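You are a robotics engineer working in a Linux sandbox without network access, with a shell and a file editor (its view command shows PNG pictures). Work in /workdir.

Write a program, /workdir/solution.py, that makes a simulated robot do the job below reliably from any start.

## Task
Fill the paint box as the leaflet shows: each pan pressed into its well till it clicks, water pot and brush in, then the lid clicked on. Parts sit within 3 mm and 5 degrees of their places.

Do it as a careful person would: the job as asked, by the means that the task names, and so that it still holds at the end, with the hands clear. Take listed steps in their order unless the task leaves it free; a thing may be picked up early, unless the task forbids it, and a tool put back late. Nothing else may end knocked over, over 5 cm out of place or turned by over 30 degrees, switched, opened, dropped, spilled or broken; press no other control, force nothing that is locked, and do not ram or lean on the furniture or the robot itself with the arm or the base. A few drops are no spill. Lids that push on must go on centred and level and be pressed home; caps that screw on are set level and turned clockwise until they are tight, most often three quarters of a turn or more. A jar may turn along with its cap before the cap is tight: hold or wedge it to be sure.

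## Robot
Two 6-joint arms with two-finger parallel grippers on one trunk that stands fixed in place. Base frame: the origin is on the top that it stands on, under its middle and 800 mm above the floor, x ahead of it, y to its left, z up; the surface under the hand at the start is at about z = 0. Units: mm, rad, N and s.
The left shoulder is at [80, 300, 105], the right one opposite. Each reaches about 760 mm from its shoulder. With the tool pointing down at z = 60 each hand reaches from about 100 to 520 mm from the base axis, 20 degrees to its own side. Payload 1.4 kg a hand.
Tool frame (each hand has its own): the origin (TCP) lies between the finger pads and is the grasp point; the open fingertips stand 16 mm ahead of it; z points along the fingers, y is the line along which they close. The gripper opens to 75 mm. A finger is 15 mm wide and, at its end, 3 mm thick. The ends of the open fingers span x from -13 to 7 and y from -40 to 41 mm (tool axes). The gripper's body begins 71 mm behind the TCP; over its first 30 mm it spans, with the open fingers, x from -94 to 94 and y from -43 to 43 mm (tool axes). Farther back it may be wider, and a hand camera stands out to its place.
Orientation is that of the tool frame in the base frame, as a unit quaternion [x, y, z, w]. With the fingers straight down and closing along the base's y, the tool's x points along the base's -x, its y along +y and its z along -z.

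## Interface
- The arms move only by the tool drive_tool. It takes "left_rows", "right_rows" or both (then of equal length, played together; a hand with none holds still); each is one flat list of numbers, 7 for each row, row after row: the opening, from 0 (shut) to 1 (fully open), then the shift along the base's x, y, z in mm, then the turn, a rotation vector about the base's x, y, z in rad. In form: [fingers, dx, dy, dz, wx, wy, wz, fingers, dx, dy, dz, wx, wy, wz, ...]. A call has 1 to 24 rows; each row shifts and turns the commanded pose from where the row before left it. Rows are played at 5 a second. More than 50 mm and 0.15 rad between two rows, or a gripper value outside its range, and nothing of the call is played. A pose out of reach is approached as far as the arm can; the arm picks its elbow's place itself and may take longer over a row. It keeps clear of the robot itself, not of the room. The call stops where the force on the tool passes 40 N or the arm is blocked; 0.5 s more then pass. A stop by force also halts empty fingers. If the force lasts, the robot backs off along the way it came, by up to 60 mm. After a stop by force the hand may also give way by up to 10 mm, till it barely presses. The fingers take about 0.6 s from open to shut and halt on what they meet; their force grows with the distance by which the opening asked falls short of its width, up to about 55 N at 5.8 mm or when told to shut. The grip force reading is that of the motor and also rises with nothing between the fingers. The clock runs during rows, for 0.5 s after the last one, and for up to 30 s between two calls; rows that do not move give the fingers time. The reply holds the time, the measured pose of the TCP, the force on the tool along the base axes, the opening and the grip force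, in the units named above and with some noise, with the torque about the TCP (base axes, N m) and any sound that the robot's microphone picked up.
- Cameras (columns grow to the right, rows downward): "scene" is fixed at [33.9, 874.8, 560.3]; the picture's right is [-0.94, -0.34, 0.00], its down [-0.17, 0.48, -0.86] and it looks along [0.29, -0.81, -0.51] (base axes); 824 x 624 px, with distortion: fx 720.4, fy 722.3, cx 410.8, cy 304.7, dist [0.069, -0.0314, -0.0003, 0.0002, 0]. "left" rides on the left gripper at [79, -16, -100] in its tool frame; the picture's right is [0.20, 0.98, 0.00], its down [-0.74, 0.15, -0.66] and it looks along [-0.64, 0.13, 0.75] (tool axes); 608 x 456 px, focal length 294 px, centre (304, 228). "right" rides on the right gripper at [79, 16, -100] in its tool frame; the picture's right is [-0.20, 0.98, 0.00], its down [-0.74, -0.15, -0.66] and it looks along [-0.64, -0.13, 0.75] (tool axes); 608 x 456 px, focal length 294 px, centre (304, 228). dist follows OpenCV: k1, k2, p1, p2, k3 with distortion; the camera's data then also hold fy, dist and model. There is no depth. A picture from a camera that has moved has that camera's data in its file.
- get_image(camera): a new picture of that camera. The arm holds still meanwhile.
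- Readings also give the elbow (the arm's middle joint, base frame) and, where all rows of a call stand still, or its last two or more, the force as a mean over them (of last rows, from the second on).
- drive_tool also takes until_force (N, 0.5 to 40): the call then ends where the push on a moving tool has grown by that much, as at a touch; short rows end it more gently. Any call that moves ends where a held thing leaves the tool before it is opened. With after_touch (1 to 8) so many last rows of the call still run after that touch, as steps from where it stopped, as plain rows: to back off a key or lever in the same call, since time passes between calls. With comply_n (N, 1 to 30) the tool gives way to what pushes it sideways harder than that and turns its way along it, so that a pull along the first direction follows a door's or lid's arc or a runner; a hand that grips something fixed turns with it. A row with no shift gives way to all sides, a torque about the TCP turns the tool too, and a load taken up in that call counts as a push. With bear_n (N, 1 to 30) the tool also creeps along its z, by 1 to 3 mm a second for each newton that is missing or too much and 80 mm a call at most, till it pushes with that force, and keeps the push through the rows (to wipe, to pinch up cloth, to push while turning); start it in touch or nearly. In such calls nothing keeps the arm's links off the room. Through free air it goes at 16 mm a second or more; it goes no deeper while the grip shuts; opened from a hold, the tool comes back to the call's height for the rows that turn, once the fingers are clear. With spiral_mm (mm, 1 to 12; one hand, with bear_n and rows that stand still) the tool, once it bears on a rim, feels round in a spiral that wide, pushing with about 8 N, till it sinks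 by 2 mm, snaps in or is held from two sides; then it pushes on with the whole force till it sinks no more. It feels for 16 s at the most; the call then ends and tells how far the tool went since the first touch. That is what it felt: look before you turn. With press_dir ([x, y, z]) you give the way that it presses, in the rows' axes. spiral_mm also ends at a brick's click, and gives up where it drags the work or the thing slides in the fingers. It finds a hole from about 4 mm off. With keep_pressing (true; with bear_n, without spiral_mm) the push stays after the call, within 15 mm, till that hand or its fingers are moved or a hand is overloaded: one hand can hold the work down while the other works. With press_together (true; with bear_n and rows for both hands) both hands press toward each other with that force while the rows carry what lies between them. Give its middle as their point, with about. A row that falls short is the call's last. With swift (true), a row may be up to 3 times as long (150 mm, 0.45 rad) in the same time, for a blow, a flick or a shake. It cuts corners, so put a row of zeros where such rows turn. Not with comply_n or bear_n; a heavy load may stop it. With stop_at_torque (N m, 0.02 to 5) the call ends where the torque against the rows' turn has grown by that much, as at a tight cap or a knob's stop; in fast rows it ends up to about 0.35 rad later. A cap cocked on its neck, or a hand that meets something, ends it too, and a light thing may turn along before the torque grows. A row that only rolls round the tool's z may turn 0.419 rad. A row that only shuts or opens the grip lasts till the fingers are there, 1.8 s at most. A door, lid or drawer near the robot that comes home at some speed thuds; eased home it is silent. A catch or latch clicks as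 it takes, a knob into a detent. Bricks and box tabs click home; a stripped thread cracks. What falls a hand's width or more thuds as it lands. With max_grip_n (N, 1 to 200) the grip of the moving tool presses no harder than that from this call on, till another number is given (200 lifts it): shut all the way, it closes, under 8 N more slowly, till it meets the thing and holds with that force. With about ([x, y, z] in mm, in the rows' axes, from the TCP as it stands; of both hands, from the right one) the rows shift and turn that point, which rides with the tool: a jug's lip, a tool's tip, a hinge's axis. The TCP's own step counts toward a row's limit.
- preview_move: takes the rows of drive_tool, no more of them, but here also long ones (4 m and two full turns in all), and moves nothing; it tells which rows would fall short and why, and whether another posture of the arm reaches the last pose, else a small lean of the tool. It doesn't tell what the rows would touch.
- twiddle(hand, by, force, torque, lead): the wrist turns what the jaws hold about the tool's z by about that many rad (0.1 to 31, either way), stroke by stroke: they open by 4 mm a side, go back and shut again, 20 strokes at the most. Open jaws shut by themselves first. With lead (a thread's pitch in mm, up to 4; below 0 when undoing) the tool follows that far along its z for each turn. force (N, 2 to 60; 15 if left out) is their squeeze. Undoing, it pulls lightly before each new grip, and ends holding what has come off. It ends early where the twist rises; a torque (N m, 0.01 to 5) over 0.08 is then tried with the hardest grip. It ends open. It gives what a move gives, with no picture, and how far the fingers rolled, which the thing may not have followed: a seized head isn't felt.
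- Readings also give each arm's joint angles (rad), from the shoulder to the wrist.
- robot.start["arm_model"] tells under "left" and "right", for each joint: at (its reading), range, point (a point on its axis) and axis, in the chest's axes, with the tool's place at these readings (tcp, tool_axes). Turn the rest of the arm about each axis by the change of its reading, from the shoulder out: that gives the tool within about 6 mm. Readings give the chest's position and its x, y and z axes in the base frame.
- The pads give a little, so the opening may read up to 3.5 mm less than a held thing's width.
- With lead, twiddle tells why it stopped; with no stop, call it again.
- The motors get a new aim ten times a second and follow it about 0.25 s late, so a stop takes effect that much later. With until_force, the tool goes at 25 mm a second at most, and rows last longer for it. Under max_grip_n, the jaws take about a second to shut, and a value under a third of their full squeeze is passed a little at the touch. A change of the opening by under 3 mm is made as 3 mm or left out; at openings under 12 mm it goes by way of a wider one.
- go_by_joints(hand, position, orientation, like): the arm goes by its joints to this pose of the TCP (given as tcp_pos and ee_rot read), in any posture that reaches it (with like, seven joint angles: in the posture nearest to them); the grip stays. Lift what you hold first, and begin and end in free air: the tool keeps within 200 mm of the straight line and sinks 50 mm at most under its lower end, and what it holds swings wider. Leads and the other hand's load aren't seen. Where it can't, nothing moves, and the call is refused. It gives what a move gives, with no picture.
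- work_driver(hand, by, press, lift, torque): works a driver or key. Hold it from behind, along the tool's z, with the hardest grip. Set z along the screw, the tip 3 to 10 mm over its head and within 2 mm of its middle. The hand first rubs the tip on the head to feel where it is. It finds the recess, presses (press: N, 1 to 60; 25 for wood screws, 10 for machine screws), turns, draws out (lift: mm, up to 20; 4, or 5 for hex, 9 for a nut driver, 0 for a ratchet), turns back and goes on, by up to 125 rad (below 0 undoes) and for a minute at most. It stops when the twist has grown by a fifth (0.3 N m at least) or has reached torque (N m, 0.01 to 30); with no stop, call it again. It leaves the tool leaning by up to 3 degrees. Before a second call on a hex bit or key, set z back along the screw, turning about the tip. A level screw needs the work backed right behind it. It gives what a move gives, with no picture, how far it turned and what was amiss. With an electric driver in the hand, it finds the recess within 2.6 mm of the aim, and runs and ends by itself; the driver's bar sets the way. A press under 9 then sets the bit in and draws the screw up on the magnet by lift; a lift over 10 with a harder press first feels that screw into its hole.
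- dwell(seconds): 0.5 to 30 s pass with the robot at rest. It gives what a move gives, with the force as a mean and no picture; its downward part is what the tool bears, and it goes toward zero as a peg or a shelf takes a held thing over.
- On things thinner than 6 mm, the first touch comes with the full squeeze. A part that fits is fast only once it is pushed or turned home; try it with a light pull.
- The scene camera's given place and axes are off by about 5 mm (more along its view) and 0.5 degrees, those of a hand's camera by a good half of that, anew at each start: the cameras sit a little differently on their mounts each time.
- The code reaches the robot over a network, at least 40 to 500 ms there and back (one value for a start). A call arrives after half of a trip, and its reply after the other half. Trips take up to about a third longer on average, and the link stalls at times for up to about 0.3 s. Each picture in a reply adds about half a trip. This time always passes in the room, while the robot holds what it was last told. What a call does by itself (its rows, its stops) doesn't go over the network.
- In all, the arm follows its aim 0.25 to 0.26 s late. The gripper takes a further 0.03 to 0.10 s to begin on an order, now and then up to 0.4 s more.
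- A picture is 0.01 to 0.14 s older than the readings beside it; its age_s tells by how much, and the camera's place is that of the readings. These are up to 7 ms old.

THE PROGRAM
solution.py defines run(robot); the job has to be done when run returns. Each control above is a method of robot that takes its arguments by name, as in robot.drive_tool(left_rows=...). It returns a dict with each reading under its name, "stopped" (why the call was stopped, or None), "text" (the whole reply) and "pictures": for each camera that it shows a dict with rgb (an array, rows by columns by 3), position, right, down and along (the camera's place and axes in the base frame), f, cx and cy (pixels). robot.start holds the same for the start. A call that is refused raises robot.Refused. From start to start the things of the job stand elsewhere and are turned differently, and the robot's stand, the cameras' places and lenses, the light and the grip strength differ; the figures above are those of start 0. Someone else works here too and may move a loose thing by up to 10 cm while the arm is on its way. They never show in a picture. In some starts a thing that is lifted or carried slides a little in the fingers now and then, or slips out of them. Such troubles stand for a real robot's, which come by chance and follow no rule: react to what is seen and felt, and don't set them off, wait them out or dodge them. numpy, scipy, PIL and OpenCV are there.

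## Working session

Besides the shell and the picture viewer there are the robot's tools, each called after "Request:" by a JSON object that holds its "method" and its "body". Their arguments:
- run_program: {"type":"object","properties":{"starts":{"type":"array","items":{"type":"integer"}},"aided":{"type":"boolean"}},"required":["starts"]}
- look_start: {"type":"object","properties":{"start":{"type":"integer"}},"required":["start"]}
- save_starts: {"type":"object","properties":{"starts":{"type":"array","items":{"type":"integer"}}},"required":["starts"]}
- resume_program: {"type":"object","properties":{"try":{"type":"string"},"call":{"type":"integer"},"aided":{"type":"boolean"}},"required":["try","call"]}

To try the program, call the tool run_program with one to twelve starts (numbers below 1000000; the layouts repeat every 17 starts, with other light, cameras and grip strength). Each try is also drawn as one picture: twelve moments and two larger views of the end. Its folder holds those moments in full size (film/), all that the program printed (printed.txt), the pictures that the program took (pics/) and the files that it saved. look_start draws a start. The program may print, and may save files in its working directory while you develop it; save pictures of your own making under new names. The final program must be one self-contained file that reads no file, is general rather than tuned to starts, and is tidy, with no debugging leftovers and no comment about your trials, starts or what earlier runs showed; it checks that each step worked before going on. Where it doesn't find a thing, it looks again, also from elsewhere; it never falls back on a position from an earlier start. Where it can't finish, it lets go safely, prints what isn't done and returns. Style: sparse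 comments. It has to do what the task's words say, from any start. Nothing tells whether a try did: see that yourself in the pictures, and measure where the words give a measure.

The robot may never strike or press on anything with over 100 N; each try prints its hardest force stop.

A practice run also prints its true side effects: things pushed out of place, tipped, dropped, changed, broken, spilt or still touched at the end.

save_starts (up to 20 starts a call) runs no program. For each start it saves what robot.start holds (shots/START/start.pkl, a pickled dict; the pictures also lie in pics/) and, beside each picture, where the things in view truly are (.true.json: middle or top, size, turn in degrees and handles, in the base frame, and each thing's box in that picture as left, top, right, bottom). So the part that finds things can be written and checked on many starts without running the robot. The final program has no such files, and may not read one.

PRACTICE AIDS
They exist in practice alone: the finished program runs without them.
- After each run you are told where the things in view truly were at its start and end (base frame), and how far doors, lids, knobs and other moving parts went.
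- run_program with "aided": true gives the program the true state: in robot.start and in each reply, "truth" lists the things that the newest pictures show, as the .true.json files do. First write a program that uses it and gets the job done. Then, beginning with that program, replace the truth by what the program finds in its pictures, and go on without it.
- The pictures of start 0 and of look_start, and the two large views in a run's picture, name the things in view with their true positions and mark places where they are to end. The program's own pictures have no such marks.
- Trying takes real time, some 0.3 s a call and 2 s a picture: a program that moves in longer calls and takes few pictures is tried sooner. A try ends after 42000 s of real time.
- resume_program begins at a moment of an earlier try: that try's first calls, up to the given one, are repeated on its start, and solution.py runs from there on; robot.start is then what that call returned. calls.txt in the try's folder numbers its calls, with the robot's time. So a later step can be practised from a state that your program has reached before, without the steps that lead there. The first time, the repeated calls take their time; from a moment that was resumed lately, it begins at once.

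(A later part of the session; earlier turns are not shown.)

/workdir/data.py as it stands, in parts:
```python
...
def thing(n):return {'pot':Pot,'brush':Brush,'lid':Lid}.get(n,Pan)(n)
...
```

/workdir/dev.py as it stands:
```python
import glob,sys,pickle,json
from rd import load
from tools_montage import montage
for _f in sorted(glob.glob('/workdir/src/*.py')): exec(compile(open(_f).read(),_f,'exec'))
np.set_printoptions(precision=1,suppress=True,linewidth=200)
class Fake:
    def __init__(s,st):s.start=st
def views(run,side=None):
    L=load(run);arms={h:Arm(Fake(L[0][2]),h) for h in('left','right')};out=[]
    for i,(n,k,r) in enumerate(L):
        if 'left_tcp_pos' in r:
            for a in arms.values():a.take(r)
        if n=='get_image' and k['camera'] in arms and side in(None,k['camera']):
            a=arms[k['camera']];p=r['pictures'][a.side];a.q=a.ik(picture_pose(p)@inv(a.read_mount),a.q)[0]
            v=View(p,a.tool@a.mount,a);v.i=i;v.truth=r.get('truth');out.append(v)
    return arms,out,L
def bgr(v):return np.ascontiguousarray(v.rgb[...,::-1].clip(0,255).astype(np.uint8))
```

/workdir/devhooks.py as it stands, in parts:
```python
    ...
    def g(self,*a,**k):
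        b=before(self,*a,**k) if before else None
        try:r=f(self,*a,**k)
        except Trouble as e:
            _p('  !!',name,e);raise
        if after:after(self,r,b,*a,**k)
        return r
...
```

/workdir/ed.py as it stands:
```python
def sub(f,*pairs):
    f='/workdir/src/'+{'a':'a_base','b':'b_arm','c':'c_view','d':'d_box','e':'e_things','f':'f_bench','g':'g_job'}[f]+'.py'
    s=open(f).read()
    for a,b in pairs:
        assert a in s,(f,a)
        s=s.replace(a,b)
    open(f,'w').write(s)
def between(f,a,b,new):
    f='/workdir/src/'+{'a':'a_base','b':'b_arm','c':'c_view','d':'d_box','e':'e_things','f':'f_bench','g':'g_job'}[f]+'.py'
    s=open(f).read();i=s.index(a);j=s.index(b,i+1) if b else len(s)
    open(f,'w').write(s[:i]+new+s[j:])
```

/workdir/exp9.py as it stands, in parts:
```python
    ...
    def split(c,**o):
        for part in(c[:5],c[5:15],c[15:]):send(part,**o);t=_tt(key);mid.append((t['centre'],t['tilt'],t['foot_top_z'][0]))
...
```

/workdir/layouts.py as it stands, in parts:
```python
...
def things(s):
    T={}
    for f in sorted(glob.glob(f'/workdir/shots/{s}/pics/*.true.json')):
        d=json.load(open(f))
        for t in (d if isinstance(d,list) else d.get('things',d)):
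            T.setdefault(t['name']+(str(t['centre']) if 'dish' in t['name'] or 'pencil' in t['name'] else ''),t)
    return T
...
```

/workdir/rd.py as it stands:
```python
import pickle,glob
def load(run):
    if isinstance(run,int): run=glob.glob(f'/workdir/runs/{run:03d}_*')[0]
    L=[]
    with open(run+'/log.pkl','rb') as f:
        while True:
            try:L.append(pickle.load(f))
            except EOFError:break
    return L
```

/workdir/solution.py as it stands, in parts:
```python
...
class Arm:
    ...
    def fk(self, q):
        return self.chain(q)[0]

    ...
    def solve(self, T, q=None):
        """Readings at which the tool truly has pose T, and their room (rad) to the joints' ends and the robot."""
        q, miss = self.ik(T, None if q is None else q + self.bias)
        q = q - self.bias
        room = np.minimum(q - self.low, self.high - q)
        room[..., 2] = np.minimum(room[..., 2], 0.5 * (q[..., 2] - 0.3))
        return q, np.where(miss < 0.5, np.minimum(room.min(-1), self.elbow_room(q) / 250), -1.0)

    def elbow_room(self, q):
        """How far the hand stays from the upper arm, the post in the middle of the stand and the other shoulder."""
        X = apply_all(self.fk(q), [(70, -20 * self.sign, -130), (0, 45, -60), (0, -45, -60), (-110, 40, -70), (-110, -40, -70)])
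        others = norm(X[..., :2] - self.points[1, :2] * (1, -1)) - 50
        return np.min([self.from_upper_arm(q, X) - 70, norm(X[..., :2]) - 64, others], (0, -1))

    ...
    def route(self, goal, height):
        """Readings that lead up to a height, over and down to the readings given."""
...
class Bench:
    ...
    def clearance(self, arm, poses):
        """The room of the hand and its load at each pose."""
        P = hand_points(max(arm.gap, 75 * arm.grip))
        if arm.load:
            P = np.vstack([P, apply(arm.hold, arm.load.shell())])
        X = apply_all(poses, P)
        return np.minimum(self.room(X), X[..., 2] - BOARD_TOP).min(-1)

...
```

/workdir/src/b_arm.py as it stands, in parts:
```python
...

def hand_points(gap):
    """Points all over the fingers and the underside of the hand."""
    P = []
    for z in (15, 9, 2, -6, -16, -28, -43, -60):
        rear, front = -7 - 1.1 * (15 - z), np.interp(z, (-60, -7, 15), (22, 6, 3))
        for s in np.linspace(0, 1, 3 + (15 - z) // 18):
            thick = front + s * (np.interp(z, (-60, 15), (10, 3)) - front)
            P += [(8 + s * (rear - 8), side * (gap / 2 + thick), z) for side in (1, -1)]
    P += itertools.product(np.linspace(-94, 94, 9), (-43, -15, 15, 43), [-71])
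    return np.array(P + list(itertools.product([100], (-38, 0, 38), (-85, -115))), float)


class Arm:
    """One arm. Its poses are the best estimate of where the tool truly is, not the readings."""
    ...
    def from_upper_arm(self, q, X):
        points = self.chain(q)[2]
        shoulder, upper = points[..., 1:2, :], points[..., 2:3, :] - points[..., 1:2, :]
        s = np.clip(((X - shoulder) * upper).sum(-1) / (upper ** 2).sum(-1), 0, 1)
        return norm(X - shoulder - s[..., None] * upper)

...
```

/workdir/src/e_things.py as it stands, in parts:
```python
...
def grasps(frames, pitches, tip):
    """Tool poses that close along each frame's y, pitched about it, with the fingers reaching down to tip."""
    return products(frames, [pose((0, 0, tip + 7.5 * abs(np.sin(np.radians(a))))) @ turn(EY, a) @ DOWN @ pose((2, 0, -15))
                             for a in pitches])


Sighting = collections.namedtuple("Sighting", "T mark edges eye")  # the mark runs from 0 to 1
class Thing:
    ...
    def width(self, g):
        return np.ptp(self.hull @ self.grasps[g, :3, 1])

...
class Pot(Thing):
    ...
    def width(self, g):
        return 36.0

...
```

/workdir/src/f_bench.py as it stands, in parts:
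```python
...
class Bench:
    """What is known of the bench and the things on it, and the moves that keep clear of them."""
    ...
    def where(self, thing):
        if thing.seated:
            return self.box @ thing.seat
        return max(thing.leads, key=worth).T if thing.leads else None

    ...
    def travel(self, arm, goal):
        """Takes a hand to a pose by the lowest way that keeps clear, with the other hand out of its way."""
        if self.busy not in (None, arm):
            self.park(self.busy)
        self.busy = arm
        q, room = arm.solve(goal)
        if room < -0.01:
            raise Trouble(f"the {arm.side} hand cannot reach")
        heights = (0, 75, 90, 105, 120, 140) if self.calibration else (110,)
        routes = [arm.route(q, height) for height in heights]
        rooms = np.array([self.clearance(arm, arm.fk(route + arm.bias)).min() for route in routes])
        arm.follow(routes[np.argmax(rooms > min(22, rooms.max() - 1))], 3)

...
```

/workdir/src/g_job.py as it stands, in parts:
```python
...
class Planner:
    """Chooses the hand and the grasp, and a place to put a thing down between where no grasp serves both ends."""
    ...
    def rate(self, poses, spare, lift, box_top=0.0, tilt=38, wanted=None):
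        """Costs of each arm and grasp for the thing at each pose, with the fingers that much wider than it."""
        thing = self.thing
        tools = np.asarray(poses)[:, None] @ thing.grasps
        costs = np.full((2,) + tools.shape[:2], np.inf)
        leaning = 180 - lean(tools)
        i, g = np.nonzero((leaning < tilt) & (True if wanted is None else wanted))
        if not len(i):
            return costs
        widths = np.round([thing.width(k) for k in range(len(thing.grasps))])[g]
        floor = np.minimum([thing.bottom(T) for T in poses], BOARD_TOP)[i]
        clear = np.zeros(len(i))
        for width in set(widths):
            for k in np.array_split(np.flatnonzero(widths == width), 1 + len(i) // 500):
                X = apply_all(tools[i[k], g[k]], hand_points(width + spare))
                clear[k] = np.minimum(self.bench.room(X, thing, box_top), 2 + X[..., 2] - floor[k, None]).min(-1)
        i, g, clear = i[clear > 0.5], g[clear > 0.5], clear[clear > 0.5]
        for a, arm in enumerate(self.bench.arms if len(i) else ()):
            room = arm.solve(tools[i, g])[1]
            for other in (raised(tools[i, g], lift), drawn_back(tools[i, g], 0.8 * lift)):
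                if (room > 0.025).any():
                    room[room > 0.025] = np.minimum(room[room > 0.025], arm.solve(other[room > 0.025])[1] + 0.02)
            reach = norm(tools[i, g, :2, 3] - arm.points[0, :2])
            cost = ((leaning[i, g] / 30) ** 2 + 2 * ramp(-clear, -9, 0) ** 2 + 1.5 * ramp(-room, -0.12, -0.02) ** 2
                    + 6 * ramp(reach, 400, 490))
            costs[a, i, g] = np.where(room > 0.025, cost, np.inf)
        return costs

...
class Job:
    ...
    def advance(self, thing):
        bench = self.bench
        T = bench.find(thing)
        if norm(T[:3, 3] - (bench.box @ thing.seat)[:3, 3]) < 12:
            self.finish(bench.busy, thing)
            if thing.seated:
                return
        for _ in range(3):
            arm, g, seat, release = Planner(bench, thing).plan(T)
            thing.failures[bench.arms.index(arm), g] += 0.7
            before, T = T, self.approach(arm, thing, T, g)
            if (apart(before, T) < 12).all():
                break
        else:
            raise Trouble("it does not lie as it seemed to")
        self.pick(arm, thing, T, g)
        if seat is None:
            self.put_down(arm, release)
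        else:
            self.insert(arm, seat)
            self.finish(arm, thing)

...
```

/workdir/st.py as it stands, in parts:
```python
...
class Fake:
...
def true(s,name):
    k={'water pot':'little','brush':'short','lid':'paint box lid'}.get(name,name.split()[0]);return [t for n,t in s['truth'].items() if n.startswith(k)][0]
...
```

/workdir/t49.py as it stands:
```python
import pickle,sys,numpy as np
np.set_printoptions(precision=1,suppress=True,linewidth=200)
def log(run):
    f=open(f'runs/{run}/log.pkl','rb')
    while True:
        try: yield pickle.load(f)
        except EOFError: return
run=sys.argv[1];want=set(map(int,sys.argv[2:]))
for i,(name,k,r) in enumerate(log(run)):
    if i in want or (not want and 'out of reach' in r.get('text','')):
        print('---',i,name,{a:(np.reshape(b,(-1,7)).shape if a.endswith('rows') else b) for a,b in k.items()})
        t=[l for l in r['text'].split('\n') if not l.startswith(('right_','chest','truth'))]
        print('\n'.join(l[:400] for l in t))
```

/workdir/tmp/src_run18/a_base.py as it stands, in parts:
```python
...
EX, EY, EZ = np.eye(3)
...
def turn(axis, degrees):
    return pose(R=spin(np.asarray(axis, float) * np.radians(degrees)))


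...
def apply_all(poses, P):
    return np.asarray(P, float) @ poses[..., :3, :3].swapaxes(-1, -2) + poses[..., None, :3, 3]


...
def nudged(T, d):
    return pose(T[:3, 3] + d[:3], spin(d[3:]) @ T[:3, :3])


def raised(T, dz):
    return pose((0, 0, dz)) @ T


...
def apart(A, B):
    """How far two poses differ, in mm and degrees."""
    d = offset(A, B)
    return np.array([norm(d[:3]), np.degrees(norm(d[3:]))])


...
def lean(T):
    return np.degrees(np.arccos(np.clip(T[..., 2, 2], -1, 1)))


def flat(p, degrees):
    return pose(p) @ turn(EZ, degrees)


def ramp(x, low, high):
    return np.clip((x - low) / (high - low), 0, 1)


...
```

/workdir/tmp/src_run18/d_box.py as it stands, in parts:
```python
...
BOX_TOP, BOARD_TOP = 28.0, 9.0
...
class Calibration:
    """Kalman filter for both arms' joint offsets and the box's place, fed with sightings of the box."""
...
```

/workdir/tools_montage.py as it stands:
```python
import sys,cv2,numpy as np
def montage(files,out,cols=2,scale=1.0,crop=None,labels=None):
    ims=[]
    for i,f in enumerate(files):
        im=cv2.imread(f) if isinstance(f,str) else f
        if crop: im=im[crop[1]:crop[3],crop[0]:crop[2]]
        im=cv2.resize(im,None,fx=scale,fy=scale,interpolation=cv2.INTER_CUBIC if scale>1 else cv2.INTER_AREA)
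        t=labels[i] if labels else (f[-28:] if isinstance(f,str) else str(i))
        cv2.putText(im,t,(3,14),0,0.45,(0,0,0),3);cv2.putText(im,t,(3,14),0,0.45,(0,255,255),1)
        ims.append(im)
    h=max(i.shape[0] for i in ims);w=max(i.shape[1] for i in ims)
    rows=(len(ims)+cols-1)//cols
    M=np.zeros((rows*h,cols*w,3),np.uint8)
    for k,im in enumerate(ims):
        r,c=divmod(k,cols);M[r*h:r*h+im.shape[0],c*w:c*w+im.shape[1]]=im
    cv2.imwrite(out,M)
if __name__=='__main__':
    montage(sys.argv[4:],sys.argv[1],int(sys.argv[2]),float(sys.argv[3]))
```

```bash
cd /workdir && cat > t50.py <<'E'
import sys,glob,pickle,os,copy,numpy as np
run=glob.glob('/workdir/runs/'+sys.argv[1]+'*')[0];first=int(sys.argv[2]);last=int(sys.argv[3])
class Stop(BaseException):pass
class Replay:
    class Refused(Exception):pass
    def __init__(s):s.f=open(run+'/log.pkl','rb');s.start=pickle.load(s.f)[2];s.n=0
    def __getattr__(s,name):
        def call(**k):
            try:n,kk,r=pickle.load(s.f)
            except EOFError:raise Stop
            s.n+=1
            if n!=name:print('diverged at',s.n);raise Stop
            if s.n>last:raise Stop
            return r
        return call
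os.chdir('/workdir/tmp');ns={};exec(compile(open(run+'/solution.py').read(),'sol','exec'),ns)
R=Replay()
tv=ns['Bench'].travel
def t2(b,arm,goal):
    if R.n>=first:
        q,room=arm.solve(goal)
        print('call',R.n,'goal',goal[:3,3],'q',q*100,'now',arm.q*100,'room',room,'elbow',arm.elbow_room(q),arm.elbow_room(arm.q))
        for h in (0,75,90,105,120,140):
            r=arm.route(q,h);print('  ',h,len(r),'clear',round(b.clearance(arm,arm.fk(r+arm.bias)).min()),'elbow',arm.elbow_room(r).round())
    tv(b,arm,goal)
ns['Bench'].travel=t2
fo=ns['Arm'].follow
def f2(a,path,*x,**k):
    if R.n>=first:print(' follow',R.n,a.elbow_room(np.array(path)).round(), 'cmd now',a.elbow_room(a.command).round())
    fo(a,path,*x,**k)
ns['Arm'].follow=f2
try:ns['run'](R,False)
except Stop:pass
E
python t50.py 024_start115 92 94 & python t50.py 024_start145 88 94 > tmp/o2; wait; cat tmp/o2
```

```text
call 92 goal [179.6 297.9  57.6] q [-24.2 -22.1 235.3 124.4 146.2  35.6] now [ 22.6 -24.6 230.6 133.5 149.4 -87. ] room 0.06434282436609738 elbow 16.085706091524344 10.519581510229884
   0 14 clear 30 elbow [11. 11. 11. 14.  8.  0. -4. -4.  1.  9. 20. 16. 16. 16.]
   75 14 clear 32 elbow [12. 12. 13. 16. 11.  4. -0.  0.  5. 13. 24. 20. 20. 16.]
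   90 15 clear 32 elbow [16. 16. 17. 20. 16.  9.  5.  5. 10. 18. 28. 24. 24. 20. 16.]
   105 16 clear 32 elbow [16. 20. 20. 22. 24. 20. 13. 10. 10. 15. 23. 32. 28. 28. 23. 16.]
   120 16 clear 32 elbow [16. 21. 21. 22. 25. 20. 14. 11. 13. 17. 25. 35. 31. 31. 25. 16.]
   140 17 clear 32 elbow [16. 21. 25. 25. 26. 28. 20. 15. 13. 16. 23. 32. 34. 34. 29. 23. 16.]
 follow 92 [11. 11. 11. 14.  8.  0. -4. -4.  1.  9. 20. 16. 16. 16.] cmd now 10.0
orange pan: the left hand was stopped: out of reach
 follow 93 [ 6.  8. 10.] cmd now 3.0
orange pan: no way to take it was found
call 88 goal [148.3 260.1  40.2] q [ 29.6  31.4 223.  131.8 145.3   1.5] now [ 41.2 -10.6 230.3 133.3 161.7  73.8] room 0.06947541521924439 elbow 17.368853804811096 11.919526500766466
   0 10 clear 4 elbow [12. 12. 17. 22. 28. 31. 23. 17. 17. 17.]
   75 11 clear 4 elbow [13. 13. 17. 21. 26. 31. 24. 18. 18. 18. 17.]
   90 11 clear 4 elbow [16. 16. 18. 22. 26. 30. 24. 17. 17. 17. 17.]
   105 14 clear 4 elbow [15. 18. 18. 20. 23. 26. 30. 21. 15. 15. 15. 16. 17. 17.]
   120 16 clear 4 elbow [14. 17. 19. 19. 21. 24. 27. 28. 19. 13. 13. 14. 15. 15. 16. 17.]
   140 19 clear 4 elbow [15. 18. 21. 24. 24. 26. 29. 32. 27. 20. 15. 15. 15. 15. 16. 16. 16. 17. 17.]
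 follow 88 [12. 12. 17. 22. 28. 31. 23. 17. 17. 17.] cmd now 11.0
 follow 90 [19. 22.] cmd now 19.0
 follow 91 [19. 20. 22.] cmd now 24.0
 follow 92 [16. 16. 16. 16. 16. 16.] cmd now 21.0
orange pan: the left hand was stopped: out of reach
 follow 93 [15. 14. 13.] cmd now 16.0
```

```bash
cd /workdir && python t49.py 024_start145 89 90 91 92 93 94 99 100 101 102 103 110 111 112 113 114| grep -e "^---" -e tcp_pos -e ee_rot -e "joint angles" -e "left_force" -e reach | paste -s -d' ' | sed 's/---/\n/g' | cut -c1-330
```

```text
 89 drive_tool {'left_rows': (13, 7)} left_tcp_pos: [147.8, 253.2, 37.7] left_ee_rot: [0.109, 0.927, 0.001, -0.358] left_force: [-4.0, 1.6, 2.8] left_joint angles: [0.293, 0.316, 0.0, 2.229, 1.325, 1.456, 0.016] 
 90 get_image {'camera': 'left'} 
 91 drive_tool {'left_rows': (4, 7)} left_tcp_pos: [135.6, 253.1, 53.0] left_ee_rot: [0.099, 0.887, 0.023, -0.451] left_force: [-2.8, 3.4, 9.2] left_joint angles: [0.312, 0.438, 0.0, 2.19, 1.445, 1.45, 0.03] 
 92 drive_tool {'left_rows': (5, 7)} left_tcp_pos: [131.0, 254.5, 51.8] left_ee_rot: [0.097, 0.882, 0.026, -0.461] left_force: [1.3, 2.4, 9.0] left_joint angles: [0.312, 0.45, 0.0, 2.208, 1.44, 1.45, 0.03] 
 93 drive_tool {'left_rows': (8, 7)} left_tcp_pos: [130.0, 254.6, 52.5] left_ee_rot: [0.096, 0.88, 0.025, -0.464] left_force: [5.2, 0.9, 5.3] left_joint angles: [0.312, 0.45, 0.0, 2.21, 1.442, 1.449, 0.03] left hand out of reach, approached as far as the arm can: row 2 (row 2: the arm would meet the robot's body; short by 5.0 mm
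 94 drive_tool {'left_rows': (5, 7)} left_tcp_pos: [127.0, 253.5, 61.3] left_ee_rot: [0.102, 0.901, 0.007, -0.421] left_force: [3.9, -1.5, -2.5] left_joint angles: [0.311, 0.321, 0.0, 2.241, 1.44, 1.431, 0.021] 
 99 get_image {'camera': 'left'} 
 100 drive_tool {'left_rows': (4, 7)} left_tcp_pos: [134.2, 254.0, 46.3] left_ee_rot: [0.096, 0.895, 0.02, -0.434] left_force: [-4.4, 4.3, 7.5] left_joint angles: [0.307, 0.417, 0.0, 2.218, 1.401, 1.45, 0.035] 
 101 drive_tool {'left_rows': (5, 7)} left_tcp_pos: [133.9, 253.9, 46.5] left_ee_rot: [0.096, 0.894, 0.02, -0.437] left_force: [2.0, 2.0, 10.2] left_joint angles: [0.307, 0.422, 0.0, 2.217, 1.405, 1.449, 0.035] 
 102 drive_tool {'left_rows': (7, 7)} left_tcp_pos: [130.4, 254.4, 43.1] left_ee_rot: [0.096, 0.899, 0.016, -0.428] left_force: [10.1, 2.3, 19.8] left_joint angles: [0.307, 0.401, 0.0, 2.243, 1.377, 1.445, 0.035] 
 103 drive_tool {'left_rows': (7, 7)} left_tcp_pos: [130.1, 254.3, 43.7] left_ee_rot: [0.096, 0.898, 0.016, -0.428] left_force: [6.2, 1.9, 12.3] left_joint angles: [0.307, 0.4, 0.0, 2.243, 1.381, 1.445, 0.035] left hand out of reach, approached as far as the arm can: row 1 (row 1: the arm would meet the robot's body; short by 4.
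 110 drive_tool {'left_rows': (3, 7)} left_tcp_pos: [133.6, 251.1, 34.8] left_ee_rot: [0.105, 0.959, 0.032, -0.263] left_force: [-0.1, -0.7, 2.4] left_joint angles: [0.377, 0.082, 0.0, 2.36, 1.229, 1.496, 0.138] 
 111 drive_tool {'left_rows': (3, 7)} left_tcp_pos: [134.7, 250.4, 35.5] left_ee_rot: [0.107, 0.96, 0.031, -0.259] left_force: [-0.7, 0.4, -3.7] left_joint angles: [0.379, 0.075, 0.0, 2.358, 1.23, 1.496, 0.138] 
 112 drive_tool {'left_rows': (5, 7)} left_tcp_pos: [126.4, 253.8, 22.4] left_ee_rot: [0.103, 0.958, 0.033, -0.264] left_force: [1.0, -0.9, 2.3] left_joint angles: [0.377, 0.093, 0.0, 2.414, 1.169, 1.496, 0.143] 
 113 drive_tool {'left_rows': (3, 7)} left_tcp_pos: [127.5, 252.2, 22.5] left_ee_rot: [0.103, 0.96, 0.031, -0.258] left_force: [4.4, -0.7, -1.3] left_joint angles: [0.382, 0.082, 0.0, 2.414, 1.166, 1.494, 0.148] 
 114 drive_tool {'left_rows': (6, 7), 'max_grip_n': 55} left_tcp_pos: [127.8, 251.9, 22.2] left_ee_rot: [0.104, 0.961, 0.031, -0.256] left_force: [5.0, 0.3, 0.1] left_joint angles: [0.384, 0.08, 0.0, 2.414, 1.164, 1.494, 0.148]
```

```bash
cd /workdir && cat > t51.py <<'E'
import pickle,sys,glob,numpy as np
rows=[]
for d in sorted(glob.glob('runs/01[3-9]*/log.pkl')+glob.glob('runs/02*/log.pkl')):
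    f=open(d,'rb');i=0
    while True:
        try:name,k,r=pickle.load(f)
        except Exception:break
        if i==0 and not rows:pickle.dump(r,open('tmp/st0.pkl','wb'))
        if name=='drive_tool':
            s='left' if 'left_rows' in k else 'right'
            rows.append((d.split('/')[1],i,s,r[s+'_joint angles'],r[s+'_force'],"robot's body" in r['text'],r[s+'_finger_gap']))
        i+=1
pickle.dump(rows,open('tmp/poses.pkl','wb'));print(len(rows))
E
python t51.py; cat > t52.py <<'E'
from st import *
rows=pickle.load(open('tmp/poses.pkl','rb'));st=pickle.load(open('tmp/st0.pkl','rb'))
for side in('left','right'):
    a=Arm(Fake(st),side);R=[r for r in rows if r[2]==side]
    q=np.array([r[3] for r in R])[:,a.used]
    e=a.elbow_room(q)
    cam=np.array(list(itertools.product([100],(-38,-16*a.sign,38),(-85,-115))))
    d=a.from_upper_arm(q,apply_all(a.fk(q),cam))
    d2=a.from_upper_arm(q,apply_all(a.fk(q),[(79,-16*a.sign,-100)]))[:,0]
    o=np.argsort(d2)
    print(side)
    for i in list(o[:40])+[i for i in o[40:] if R[i][5]]:
        print(R[i][0],R[i][1],'STOP' if R[i][5] else '    ','old',round(e[i]),'cam',round(d2[i]),d[i].round(),'F',np.array(R[i][4]),q[i]*100)
E
python t52.py
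```

```text
19776
left
014_start9 170      old 5 cam 51 [36. 48. 25. 41. 56. 66.] F [ 0.8  1.  -0.5] [ 63.4 -59.5 223.4 147.  156.2  -8. ]
014_start9 172 STOP old 5 cam 51 [36. 48. 25. 41. 56. 66.] F [ 0.7  1.5 -1.2] [ 63.4 -59.5 223.4 147.  156.2  -8. ]
014_start9 124      old 5 cam 51 [37. 49. 26. 42. 55. 65.] F [-0.4  3.  -3. ] [ 60.7 -56.9 222.9 148.2 156.2  -7. ]
014_start9 119 STOP old 8 cam 55 [37. 49. 29. 44. 60. 70.] F [3.8 1.9 1.9] [ 53.9 -59.2 220.8 147.3 154.6  -9.9]
014_start9 247 STOP old 8 cam 55 [37. 49. 29. 44. 60. 70.] F [1.7 0.4 3.4] [ 57.9 -59.3 221.3 145.6 154.5  -9.9]
014_start9 166      old 9 cam 55 [50. 60. 33. 46. 41. 52.] F [1.8 0.7 2.6] [ 57.1 -59.5 223.6 147.5 156.7   3.1]
014_start9 120      old 9 cam 55 [50. 60. 33. 46. 41. 53.] F [-0.4 -2.   2.1] [ 53.6 -56.9 223.1 148.5 156.6   2.8]
024_start115 111 STOP old 2 cam 56 [ 23.  36.  43.  54.  94. 103.] F [ 0.1 -1.8  2.5] [  4.4 -22.7 232.1 130.6 148.  -41.2]
024_start145 112      old 3 cam 56 [67. 70. 45. 49. 13. 24.] F [ 1.  -0.9  2.3] [ 37.7   9.3 241.4 116.9 149.6  14.3]
024_start115 102 STOP old 3 cam 56 [ 24.  36.  44.  55.  95. 104.] F [-0.4 -0.8  2.6] [  5.1 -22.7 232.3 130.  148.2 -41.9]
024_start145 113      old 4 cam 57 [68. 71. 46. 50. 13. 24.] F [ 4.4 -0.7 -1.3] [ 38.2   8.2 241.4 116.6 149.4  14.8]
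024_start145 114      old 4 cam 57 [68. 71. 46. 50. 13. 24.] F [5.  0.3 0.1] [ 38.4   8.  241.4 116.4 149.4  14.8]
024_start115 93 STOP old 3 cam 58 [ 26.  38.  47.  57.  98. 108.] F [ 0.4 -1.5  2.3] [  5.9 -23.4 232.8 130.6 147.8 -45. ]
019_start64 85      old 9 cam 58 [49. 57. 35. 46. 48. 58.] F [4.5 0.  0.9] [  4.5 -19.5 226.9 130.6 153.8  -1.4]
024_start115 112      old 6 cam 59 [ 25.  39.  44.  56.  95. 105.] F [ 0.5  0.5 -2.8] [  4.2 -25.3 227.4 137.9 148.  -40.7]
014_start9 248      old 12 cam 59 [40. 53. 33. 48. 63. 73.] F [ 0.1  1.3 -3.5] [ 59.  -69.1 216.8 149.9 155.9  -9.3]
024_start145 115      old 8 cam 59 [69. 73. 47. 53. 15. 28.] F [ 0.3  0.7 -3.3] [ 38.4   0.2 235.6 129.3 149.4  14.7]
024_start115 114      old 10 cam 59 [48. 57. 35. 47. 51. 61.] F [-3.4 -0.3 -1.8] [  3.  -16.4 225.8 130.7 154.3  -2.6]
024_start115 96      old 10 cam 59 [49. 57. 36. 47. 50. 60.] F [-4.   0.1 -0.8] [  3.8 -15.9 226.2 130.  154.5  -1.9]
024_start115 105      old 10 cam 60 [50. 58. 36. 47. 50. 60.] F [-4.9 -0.6 -0.9] [  3.3 -15.7 226.  130.  154.3  -1.7]
024_start115 103      old 7 cam 60 [ 26.  40.  46.  57.  96. 106.] F [ 0.3  0.6 -4. ] [  5.1 -24.4 227.2 137.4 148.2 -41.4]
024_start115 87      old 11 cam 60 [49. 57. 36. 47. 52. 61.] F [ 4.7 -0.7  1.6] [  2.3 -18.  225.  131.6 153.9  -3. ]
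024_start145 94      old 12 cam 60 [60. 66. 41. 50. 33. 47.] F [ 3.9 -1.5 -2.5] [ 31.1  32.1 224.1 144.  143.1   2.1]
024_start115 94      old 7 cam 61 [ 28.  41.  48.  60.  99. 109.] F [ 0.3 -0.1 -3.5] [  5.9 -26.  227.9 138.1 147.7 -44.3]
024_start145 110      old 9 cam 61 [68. 72. 47. 53. 18. 31.] F [-0.1 -0.7  2.4] [ 37.7   8.2 236.  122.9 149.6  13.8]
024_start145 111      old 9 cam 61 [69. 73. 48. 53. 19. 31.] F [-0.7  0.4 -3.7] [ 37.9   7.5 235.8 123.  149.6  13.8]
019_start64 181 STOP old 10 cam 62 [43. 51. 38. 47. 66. 73.] F [ 1.7 -2.   2.3] [ 61.1 -30.9 229.3 116.6 153.2 -11.2]
024_start145 103 STOP old 14 cam 64 [63. 68. 44. 53. 35. 48.] F [ 6.2  1.9 12.3] [ 30.7  40.  224.3 138.1 144.5   3.5]
014_start9 168      old 16 cam 64 [67. 75. 47. 58. 27. 41.] F [-2.   0.8 -1.4] [ 50.8 -56.7 223.6 147.1 156.4  14.5]
024_start145 102      old 14 cam 64 [63. 68. 44. 53. 35. 48.] F [10.1  2.3 19.8] [ 30.7  40.1 224.3 137.7 144.5   3.5]
024_start145 104 STOP old 14 cam 64 [63. 68. 44. 53. 35. 49.] F [ 5.5  2.2 10.5] [ 30.7  40.  224.1 138.1 144.5   3.5]
014_start9 250      old 17 cam 64 [46. 58. 39. 53. 64. 74.] F [ 2.9  2.3 -2.6] [ 61.3 -86.6 213.5 149.2 157.6  -7.2]
020_start70 71 STOP old 11 cam 64 [43. 50. 40. 49. 72. 78.] F [3.1 1.7 2.9] [  8.2 -30.7 229.9 112.6 158.5 -11.5]
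014_start9 122      old 17 cam 65 [68. 76. 48. 59. 27. 41.] F [-0.1 -0.9 -0.8] [ 48.2 -59.5 222.9 148.4 156.4  15. ]
024_start145 93 STOP old 16 cam 65 [62. 69. 45. 54. 37. 51.] F [5.2 0.9 5.3] [ 31.2  45.  221.  144.2 144.9   3. ]
024_start145 92      old 16 cam 65 [63. 69. 45. 55. 37. 51.] F [1.3 2.4 9. ] [ 31.2  45.  220.8 144.  145.    3. ]
019_start64 182      old 14 cam 66 [46. 54. 41. 51. 70. 78.] F [ 0.5  3.1 -3.2] [ 61.6 -33.7 223.4 125.3 153.2 -12. ]
024_start145 101      old 17 cam 66 [64. 70. 46. 55. 37. 51.] F [ 2.   2.  10.2] [ 30.7  42.2 221.7 140.5 144.9   3.5]
024_start145 100      old 17 cam 66 [64. 70. 46. 55. 38. 51.] F [-4.4  4.3  7.5] [ 30.7  41.7 221.8 140.1 145.    3.5]
024_start145 98      old 16 cam 66 [61. 66. 45. 53. 43. 55.] F [-4.8  0.5  0.8] [ 29.7  29.8 224.3 130.6 145.7   0.7]
017_start9 134 STOP old 20 cam 70 [73. 79. 53. 62. 28. 43.] F [ 5.7  0.7 14. ] [ 36.   40.8 223.1 141.2 147.   12.2]
017_start9 135 STOP old 20 cam 70 [73. 79. 54. 62. 28. 43.] F [ 5.9  0.5 13.3] [ 36.   40.8 222.9 141.2 147.   12.2]
right
017_start6 473      old 35 cam 91 [121. 128.  74.  83.  58.  68.] F [ 3.1 -1.4  2.5] [ 21.5 -35.4 203.2 145.6 155.  -39.8]
017_start6 474      old 35 cam 91 [121. 129.  74.  83.  58.  68.] F [ 2.5 -0.6  2.2] [ 21.6 -35.4 203.3 145.6 155.  -40. ]
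018_start11 22      old 41 cam 94 [80. 86. 70. 78. 78. 84.] F [ 4.2 -1.7  2.8] [ 17.8 -26.2 199.7 140.5 157.3  -0.9]
015_start16 22      old 41 cam 94 [81. 88. 71. 78. 78. 84.] F [ 3.4 -0.1  1.7] [ 17.8 -25.8 199.1 140.7 155.9  -2.1]
020_start74 22      old 41 cam 95 [80. 87. 71. 78. 78. 85.] F [4.  0.2 2.3] [ 17.8 -26.5 198.8 141.2 155.7  -1.4]
020_start76 22      old 42 cam 95 [80. 86. 71. 79. 79. 86.] F [ 4.4 -0.4  3.2] [ 18.5 -26.2 199.1 140.5 156.2  -0.5]
014_start16 22      old 42 cam 95 [81. 88. 71. 79. 79. 85.] F [3.1 0.1 1.6] [ 17.8 -25.5 198.6 140.8 155.9  -1.7]
024_start152 22      old 42 cam 95 [80. 87. 71. 79. 79. 85.] F [ 4.1 -0.5  1.9] [ 18.3 -26.  198.4 141.2 155.7  -1.4]
024_start109 22      old 42 cam 95 [81. 88. 71. 79. 79. 85.] F [ 4.3 -1.1  1.9] [ 18.3 -25.5 198.6 140.7 155.9  -1.9]
024_start100 22      old 42 cam 95 [80. 86. 72. 79. 80. 86.] F [ 4.3 -0.2  3. ] [ 18.5 -25.7 199.3 140.1 156.4  -0.3]
024_start115 22      old 42 cam 95 [82. 88. 72. 79. 79. 85.] F [ 4.1 -1.5  3.5] [ 17.8 -25.5 198.3 141.  156.9  -1.6]
019_start65 22      old 42 cam 95 [81. 87. 72. 79. 79. 86.] F [3.8 0.1 2.2] [ 18.5 -26.  198.3 141.2 155.7  -1.4]
019_start67 22      old 42 cam 95 [82. 89. 72. 79. 79. 85.] F [ 4.5 -0.6  3.5] [ 17.8 -25.3 197.9 141.4 155.7  -2.3]
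024_start108 22      old 42 cam 95 [80. 87. 72. 79. 79. 86.] F [ 3.3 -0.6  2.8] [ 18.7 -25.8 198.3 141.2 156.   -1. ]
018_start7 22      old 42 cam 95 [82. 89. 72. 79. 79. 85.] F [ 1.4 -1.3  1.5] [ 18.2 -25.3 198.4 140.7 156.   -2.1]
014_start5 22      old 42 cam 95 [77. 84. 72. 79. 81. 87.] F [ 5.2 -0.3  2.6] [ 18.  -25.8 199.  141.  155.9   1.2]
024_start110 22      old 42 cam 96 [79. 86. 72. 79. 80. 87.] F [ 3.8 -0.8  2.4] [ 18.8 -26.  198.8 140.8 156.2   0.3]
019_start51 22      old 42 cam 96 [81. 88. 72. 79. 79. 86.] F [ 3.9 -0.1  2.2] [ 18.5 -25.3 198.4 140.7 156.6  -1.4]
014_start0 22      old 42 cam 96 [82. 89. 72. 79. 79. 85.] F [ 2.9 -0.7  2.3] [ 18.3 -25.5 197.9 141.2 156.7  -1.9]
020_start72 22      old 42 cam 96 [82. 88. 72. 79. 79. 85.] F [ 4.5 -0.1  2.7] [ 18.5 -25.5 198.1 141.  156.4  -1.7]
016_start0 22      old 42 cam 96 [82. 89. 72. 79. 79. 85.] F [ 2.7 -1.1  1.6] [ 18.3 -25.3 197.9 141.2 156.7  -1.7]
020_start83 22      old 42 cam 96 [80. 87. 72. 79. 80. 86.] F [ 3.8 -1.3  3.3] [ 18.7 -25.8 198.8 140.3 157.1  -0.3]
018_start10 22      old 42 cam 96 [80. 86. 72. 79. 80. 87.] F [3.8 0.5 2.9] [ 18.7 -25.5 198.8 140.5 156.4   0. ]
017_start5 22      old 43 cam 96 [78. 85. 72. 80. 81. 88.] F [3.5 0.  2.7] [ 18.3 -25.5 198.8 141.  155.9   1.2]
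024_start145 22      old 42 cam 96 [81. 88. 72. 79. 80. 86.] F [ 2.7 -0.7  2.3] [ 18.7 -25.5 198.3 140.8 155.5  -1.4]
017_start1 22      old 42 cam 96 [81. 88. 72. 79. 79. 86.] F [ 3.6 -0.3  2.7] [ 17.3 -25.7 198.1 141.  156.4  -1.2]
016_start5 22      old 43 cam 96 [77. 84. 72. 80. 81. 88.] F [4.3 0.7 3. ] [ 18.3 -26.2 199.  140.8 155.9   1.6]
015_start0 22      old 42 cam 96 [82. 89. 72. 79. 79. 86.] F [ 3.1 -1.3  2.3] [ 18.3 -25.7 197.9 141.  157.3  -1.6]
017_start6 22      old 42 cam 96 [81. 87. 72. 79. 80. 86.] F [ 4.7 -0.4  2.1] [ 18.  -25.8 197.9 141.4 155.9  -0.9]
018_start8 22      old 42 cam 96 [80. 87. 72. 79. 80. 86.] F [ 3.6 -0.6  2.6] [ 17.8 -25.8 198.4 140.7 156.2  -0.7]
015_start5 22      old 43 cam 96 [77. 84. 73. 80. 82. 88.] F [ 4.4 -0.8  2.2] [ 18.3 -25.5 198.8 141.  155.7   1.6]
019_start66 22      old 43 cam 96 [80. 87. 72. 80. 80. 87.] F [4.  0.4 2.6] [ 18.7 -25.7 198.4 140.7 156.7  -0.3]
016_start8 22      old 43 cam 96 [80. 86. 72. 80. 80. 87.] F [ 3.8 -0.4  2.6] [ 18.5 -25.7 198.4 140.8 156.2   0. ]
024_start144 22      old 43 cam 96 [81. 87. 72. 80. 80. 86.] F [4.5 0.3 1.6] [ 18.8 -25.5 198.4 140.5 156.6  -0.7]
015_start15 22      old 43 cam 96 [81. 88. 72. 80. 80. 86.] F [ 4.2 -0.6  1.4] [ 17.6 -25.1 197.7 141.4 156.6  -0.9]
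024_start124 22      old 43 cam 96 [78. 85. 73. 80. 81. 88.] F [4.6 0.3 1.8] [ 18.7 -25.8 198.3 141.4 155.9   1.2]
016_start15 22      old 43 cam 96 [81. 88. 73. 80. 80. 86.] F [ 4.5 -0.4  2.2] [ 17.3 -25.1 197.6 141.4 156.4  -1. ]
018_start2 22      old 43 cam 96 [79. 85. 73. 80. 81. 88.] F [ 4.2 -0.5  1.3] [ 18.5 -25.7 198.1 141.4 157.3   1.4]
020_start69 22      old 43 cam 96 [79. 86. 73. 80. 81. 87.] F [ 3.7 -0.3  3. ] [ 18.8 -25.5 198.4 140.7 156.    0.2]
020_start77 22      old 43 cam 96 [81. 88. 73. 80. 80. 87.] F [ 3.7 -0.6  2. ] [ 19.4 -25.5 197.6 141.4 155.7  -1. ]
```

```bash
cd /workdir && cat t23.py; cat t42.py | head -40; cp -r src tmp/src_run24
```

```text
from dev import *
import time
NAMES={'water pot':'little','brush':'short','lid':'paint box lid'}
for k in map(int,sys.argv[1:]):
    st=pickle.load(open(f'shots/{k}/start.pkl','rb'));tr={}
    for f in glob.glob(f'shots/{k}/**/*.true.json',recursive=True):
        j=json.load(open(f));j=j['things'] if isinstance(j,dict) else j
        for t in j:tr[t['name']]=t
    b=Bench(Fake(st));get=lambda th:[t for n,t in tr.items() if n.startswith(NAMES.get(th.name,th.name.split()[0]))][0]
    c=get(b.things[9])['centre'];b.calibration=Calibration(b.arms,flat((c[0]-125,c[1],28),0));b.board=flat((c[0]-75,c[1],0),0)
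    for th in b.things:
        t=get(th);T=flat(t['centre'],t['yaw']+(90 if th.name=='lid' else 0))
        if th.name=='lid':T=raised(T,-10)
        if th.name=='brush':T=flat(t['centre'],0)
        elif t['tilt']>80:T=T@turn(EY,90)
        th.leads=[Sighting(T,1,1,T[:3,3])]
    out=[];t0=time.time()
    for th in b.things:
        o=th.name[:3]
        for _ in range(4):
            T=b.where(th)
            try:arm,g,seat,rel=Planner(b,th).plan(T)
            except Trouble as e:o+=' FAIL';break
            o+=f' {arm.side[0]}{th.width(g):.0f}/{180-lean(th.grasps[g]):.0f}'
            if seat is not None:break
            o+=f'>({rel[0,3]:.0f},{rel[1,3]:.0f},l{lean(rel):.0f})'
            R=flat(rel[:3,3],heading(rel)) if lean(rel)<40 else rel
            th.leads=[Sighting(raised(R,9-th.bottom(R)),1,1,R[:3,3])]
        th.seated=True;out.append(o)
    print(k,c[:2],' | '.join(out),f'{time.time()-t0:.0f}s',flush=True)
from dev import *
import time
rng=np.random.default_rng(int(sys.argv[1]))
for k,c in ((1,(285,50)),(8,(285,-150)),(2,(235,0))):
  st=pickle.load(open(f'shots/{k}/start.pkl','rb'))
  cases=[('green pan','board',turn(EY,180)),('green pan','board',turn(EX,90)),('green pan','box',turn(EY,90)),('green pan','box',turn(EY,180)),('green pan','pans',np.eye(4)),('green pan','pans',turn(EY,90)),('green pan','well',np.eye(4)),('green pan','box',turn(EX,25)),
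    ('water pot','board',turn(EY,90)),('water pot','pans',turn(EY,90)),('water pot','pans',np.eye(4)),('brush','pans',np.eye(4)),('brush','board',np.eye(4)),('lid','lidbox',turn(EX,8))]
  out=[]
  for name,where,R in cases[int(sys.argv[1])::2]:
    b=Bench(Fake(st));b.calibration=Calibration(b.arms,flat((*c,28),0));b.board=flat((c[0]+50,c[1],0),0)
    for th in b.things:
        if th.name==name:break
        th.seated=True
    p,z={'board':((c[0]+60,c[1]+170),9),'box':((c[0]-10,c[1]-70),28),'pans':((c[0]+15,c[1]+40),38),'well':((c[0]-16.4,c[1]-34),23),'lidbox':((c[0]+20,c[1]-30),30)}[where]
    T=flat((*p,0),90 if where=='well' else rng.uniform(0,360))@R;T=raised(T,z-th.bottom(T));th.leads=[Sighting(T,1,1,T[:3,3])]
    o=f'{name[:3]}/{where}/l{lean(T):.0f}:';t0=time.time()
    for _ in range(6):
        T=b.where(th)
        try:arm,g,seat,rel=Planner(b,th).plan(T)
        except Trouble as e:o+=' FAIL';break
        o+=f' {arm.side[0]}'
        if seat is not None:o+=' ok';break
        o+=f'>l{lean(rel):.0f}'
        up=rel[2,:3];i=abs(up).argmax();w=np.cross(rel[:3,i]*np.sign(up[i]),EZ);R=pose(rel[:3,3],spin(unit(w)*np.arcsin(min(norm(w),1)))@rel[:3,:3])
        if name=='brush':R=rel
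        th.leads=[Sighting(raised(R,9-th.bottom(R)),1,1,R[:3,3])]
    out.append(o+f' {time.time()-t0:.0f}s')
  print(k,' | '.join(out),flush=True)
```

```bash
cd /workdir && (python t23.py 0 1 5 8 9 12 13 15 16 > tmp/plan_before.txt 2>&1; python - <<'E'
from ed import *
sub('b',('''def hand_points(gap):
    """Points all over the fingers and the underside of the hand."""''','''def hand_points(gap, shut=None):
    """Points all over the fingers and the underside of the hand, and on the fingers' rear edges when they have shut."""'''),
('''for side in (1, -1)]
    P += itertools.product(np.linspace(-94''','''for side in (1, -1)]
        P += [(rear, side * shut / 2, z) for side in (1, -1) if shut]
    P += itertools.product(np.linspace(-94'''))
sub('g',('''            for k in np.array_split(np.flatnonzero(widths == width), 1 + len(i) // 500):
                X = apply_all(tools[i[k], g[k]], hand_points(width + spare))
                clear[k] = np.minimum(self.bench.room(X, thing, box_top), 2 + X[..., 2] - floor[k, None]).min(-1)
''','''            P = hand_points(width + spare, width)
            for k in np.array_split(np.flatnonzero(widths == width), 1 + len(i) // 500):
                X = apply_all(tools[i[k], g[k]], P)
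                lowest = floor[k, None] - 2 + (BOARD_TOP + 6 - floor[k, None]) * ramp(-P[:, 2], 0, 30)
                clear[k] = np.minimum(self.bench.room(X, thing, box_top), X[..., 2] - lowest).min(-1)
'''),
('''            if (apart(before, T) < 12).all():
''','''            if (apart(before, T) < 12).all() and lean(T @ thing.grasps[g]) > min(lean(before @ thing.grasps[g]) - 3, 155):
'''))
sub('f',('''        rooms = np.array([self.clearance(arm, arm.fk(route + arm.bias)).min() for route in routes])
''','''        rooms = np.array([np.minimum(self.clearance(arm, arm.fk(route + arm.bias)), 2 * arm.elbow_room(route) + 4).min()
                          for route in routes])
'''))
E
python t23.py 0 1 5 8 9 12 13 15 16 > tmp/plan_after.txt 2>&1); cat tmp/plan_before.txt; echo; cat tmp/plan_after.txt
```

```text
0 [410.0, 50.0] yel l32/0 | ora l32/12 | red l32/0 | pin l32/0 | pur l32/0 | blu l32/0 | gre l32/0 | bro l32/0 | wat l36/0 | bru l12/16 | lid r24/0 1s
1 [410.0, -50.0] yel l32/0 | ora l32/0 | red l32/0 | pin l32/0>(229,104,l0) r32/0 | pur l32/0 | blu l32/0 | gre l32/0 | bro l32/0 | wat l36/0>(233,118,l0) r36/0 | bru r12/12 | lid r24/0 10s
5 [410.0, -150.0] yel l32/0>(229,34,l0) r32/0 | ora r32/0 | red l32/0>(229,14,l0) r32/0 | pin r32/0 | pur l32/0 | blu l32/0>(229,14,l0) r32/0 | gre l32/0>(229,14,l0) r32/0 | bro l32/0>(229,4,l0) r32/0 | wat r36/0 | bru r12/12 | lid r24/0 9s
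8 [410.0, -150.0] yel l32/12>(289,14,l0) r32/0 | ora r22/0 | red l32/0>(279,4,l0) r32/0 | pin l32/0>(299,14,l0) r32/0 | pur l32/0 | blu l32/0>(299,14,l0) r32/0 | gre l32/0>(299,14,l0) r32/0 | bro l32/0>(299,14,l0) r32/0 | wat r36/0 | bru r12/12 | lid r24/0 10s
9 [360.0, -50.0] yel l32/0 | ora l32/60>(349,84,l30) l32/0 | red l32/0 | pin l32/0 | pur r32/0 | blu l32/0 | gre l32/0 | bro l32/0 | wat r36/0 | bru r12/12 | lid r24/0 1s
12 [410.0, -50.0] yel l32/0 | ora l32/0 | red l32/60>(289,114,l30) l32/0 | pin l32/12 | pur l32/0 | blu l32/0 | gre l32/0 | bro l32/0 | wat r36/0 | bru r12/12 | lid r24/0 3s
13 [360.0, 0.0] yel l32/0 | ora l22/12 | red l32/0 | pin l32/0 | pur l22/0 | blu l22/0 | gre l32/60>(179,184,l30) l32/0 | bro l32/0 | wat l36/0 | bru r12/12 | lid r24/0 1s
15 [410.0, -50.0] yel l32/0 | ora l32/0 | red l32/0 | pin l32/12 | pur l32/0 | blu l32/0 | gre l32/96>(229,114,l90) l32/48>(229,134,l16) l32/0 | bro l32/0 | wat l36/0>(233,118,l0) r36/0 | bru r12/12 | lid r24/0 15s
16 [410.0, -50.0] yel l32/0 | ora l32/0 | red l32/0 | pin l32/12 | pur l32/0 | blu l32/0 | gre l32/0 | bro l32/0 | wat r36/0 | bru r12/12 | lid r24/0 2s

0 [410.0, 50.0] yel l32/0 | ora l32/12 | red l32/0 | pin l32/0 | pur l32/0 | blu l32/0 | gre l32/0 | bro l32/0 | wat l36/0 | bru l12/16 | lid r24/0 1s
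1 [410.0, -50.0] yel l32/0 | ora l32/0 | red l32/0 | pin l32/0>(229,104,l0) r32/0 | pur l32/0 | blu l32/0 | gre l32/0 | bro l32/0 | wat l36/0>(233,118,l0) r36/0 | bru r12/12 | lid r24/0 9s
5 [410.0, -150.0] yel l32/0>(229,34,l0) r32/0 | ora r32/0 | red l32/0>(229,14,l0) r32/0 | pin r32/0 | pur l32/0 | blu l32/0>(229,14,l0) r32/0 | gre l32/0>(229,14,l0) r32/0 | bro l32/0>(229,4,l0) r32/0 | wat r36/0 | bru r12/12 | lid r24/0 8s
8 [410.0, -150.0] yel l32/12>(289,14,l0) r32/0 | ora r22/0 | red l32/0>(279,4,l0) r32/0 | pin l32/0>(299,14,l0) r32/0 | pur l32/0 | blu l32/0>(299,14,l0) r32/0 | gre l32/0>(299,14,l0) r32/0 | bro l32/0>(299,14,l0) r32/0 | wat r36/0 | bru r12/12 | lid r24/0 10s
9 [360.0, -50.0] yel l32/0 | ora l32/60>(349,84,l30) l32/0 | red l32/0 | pin l32/0 | pur r32/0 | blu l32/0 | gre l32/0 | bro l32/0 | wat r36/0 | bru r12/12 | lid r24/0 1s
12 [410.0, -50.0] yel l32/0 | ora l32/0 | red l32/60>(289,114,l30) l32/0 | pin l32/12 | pur l32/0 | blu l32/0 | gre l32/0 | bro l32/0 | wat r36/0 | bru r12/12 | lid r24/0 3s
13 [360.0, 0.0] yel l32/0 | ora l22/12 | red l32/0 | pin l32/0 | pur l22/0 | blu l22/0 | gre l32/60>(179,184,l30) l32/0 | bro l32/0 | wat l36/0 | bru r12/12 | lid r24/0 1s
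15 [410.0, -50.0] yel l32/0 | ora l32/0 | red l32/0 | pin l32/12 | pur l32/0 | blu l32/0 | gre l32/96>(229,114,l90) l32/60>(229,134,l30) l32/0 | bro l32/0 | wat l36/0>(233,118,l0) r36/0 | bru r12/12 | lid r24/0 16s
16 [410.0, -50.0] yel l32/0 | ora l32/0 | red l32/0 | pin l32/12 | pur l32/0 | blu l32/0 | gre l32/0 | bro l32/0 | wat r36/0 | bru r12/12 | lid r24/0 3s
```

```bash
cd /workdir && cat > t53.py <<'E'
from dev import *
import time
NAMES={'water pot':'little','brush':'short','lid':'paint box lid'}
k=9;rng=np.random.default_rng(0)
st=pickle.load(open(f'shots/{k}/start.pkl','rb'));tr={}
for f in glob.glob(f'shots/{k}/**/*.true.json',recursive=True):
    j=json.load(open(f));j=j['things'] if isinstance(j,dict) else j
    for t in j:tr[t['name']]=t
b=Bench(Fake(st));get=lambda th:[t for n,t in tr.items() if n.startswith(NAMES.get(th.name,th.name.split()[0]))][0]
c=get(b.things[9])['centre'];b.calibration=Calibration(b.arms,flat((c[0]-125,c[1],28),0));b.board=flat((c[0]-75,c[1],0),0)
for th in b.things:
    t=get(th);T=flat(t['centre'],t['yaw']+(90 if th.name=='lid' else 0))
    if th.name=='lid':T=raised(T,-10)
    if th.name=='brush':T=flat(t['centre'],0)
    elif t['tilt']>80:T=T@turn(EY,90)
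    th.leads=[Sighting(T,1,1,T[:3,3])]
b.things[0].seated=True;th=b.things[1];T0=b.where(th);print(T0.round(2))
for n in range(24):
    T=nudged(T0,np.r_[rng.normal(0,4,2),rng.normal(0,2),rng.normal(0,.04,3)]);b.arms[0].bias=rng.normal(0,.02,6)
    take=Planner(b,th).rate([T],14,30,tilt=50)[0,0]
    g=np.flatnonzero(np.isfinite(take))
    print(T[:3,3].round(),[(int(i),round(th.width(i)),round(180-lean(T@th.grasps[i])),round(take[i],1)) for i in g])
E
python t53.py
```

```text
[[  0.    0.2   1.  134. ]
 [ -0.    1.   -0.2 253. ]
 [ -1.    0.    0.   11. ]
 [  0.    0.    0.    1. ]]
[135. 252.  12.] [(10, 32, 29, np.float64(2.0))]
[125. 252.   9.] []
[138. 253.  10.] [(10, 32, 29, np.float64(1.8))]
[131. 252.  13.] [(10, 32, 28, np.float64(1.4))]
[141. 258.  12.] [(10, 32, 29, np.float64(1.7))]
[132. 248.  14.] [(10, 32, 30, np.float64(1.8))]
[138. 251.  15.] [(10, 32, 28, np.float64(1.6))]
[129. 256.  12.] [(10, 32, 29, np.float64(1.8))]
[135. 251.   8.] [(10, 32, 31, np.float64(2.2))]
[125. 255.  10.] [(10, 32, 30, np.float64(1.7))]
[137. 256.  11.] []
[135. 258.  11.] [(9, 32, 22, np.float64(1.9)), (10, 32, 34, np.float64(2.1))]
[135. 252.   7.] [(10, 32, 28, np.float64(1.6))]
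[135. 253.   9.] [(10, 32, 30, np.float64(1.9))]
[141. 257.  13.] [(10, 32, 32, np.float64(2.0))]
[133. 249.  12.] [(10, 32, 29, np.float64(1.4))]
[138. 253.  10.] [(10, 32, 28, np.float64(1.6))]
[137. 251.  11.] [(10, 32, 28, np.float64(2.0))]
[134. 251.   9.] [(9, 32, 21, np.float64(1.3)), (10, 32, 32, np.float64(2.3))]
[132. 249.  10.] []
[139. 252.  13.] [(10, 32, 34, np.float64(2.8))]
[138. 249.  13.] [(10, 32, 29, np.float64(1.4))]
[134. 256.  10.] []
[134. 250.   8.] [(10, 32, 32, np.float64(2.6))]
```

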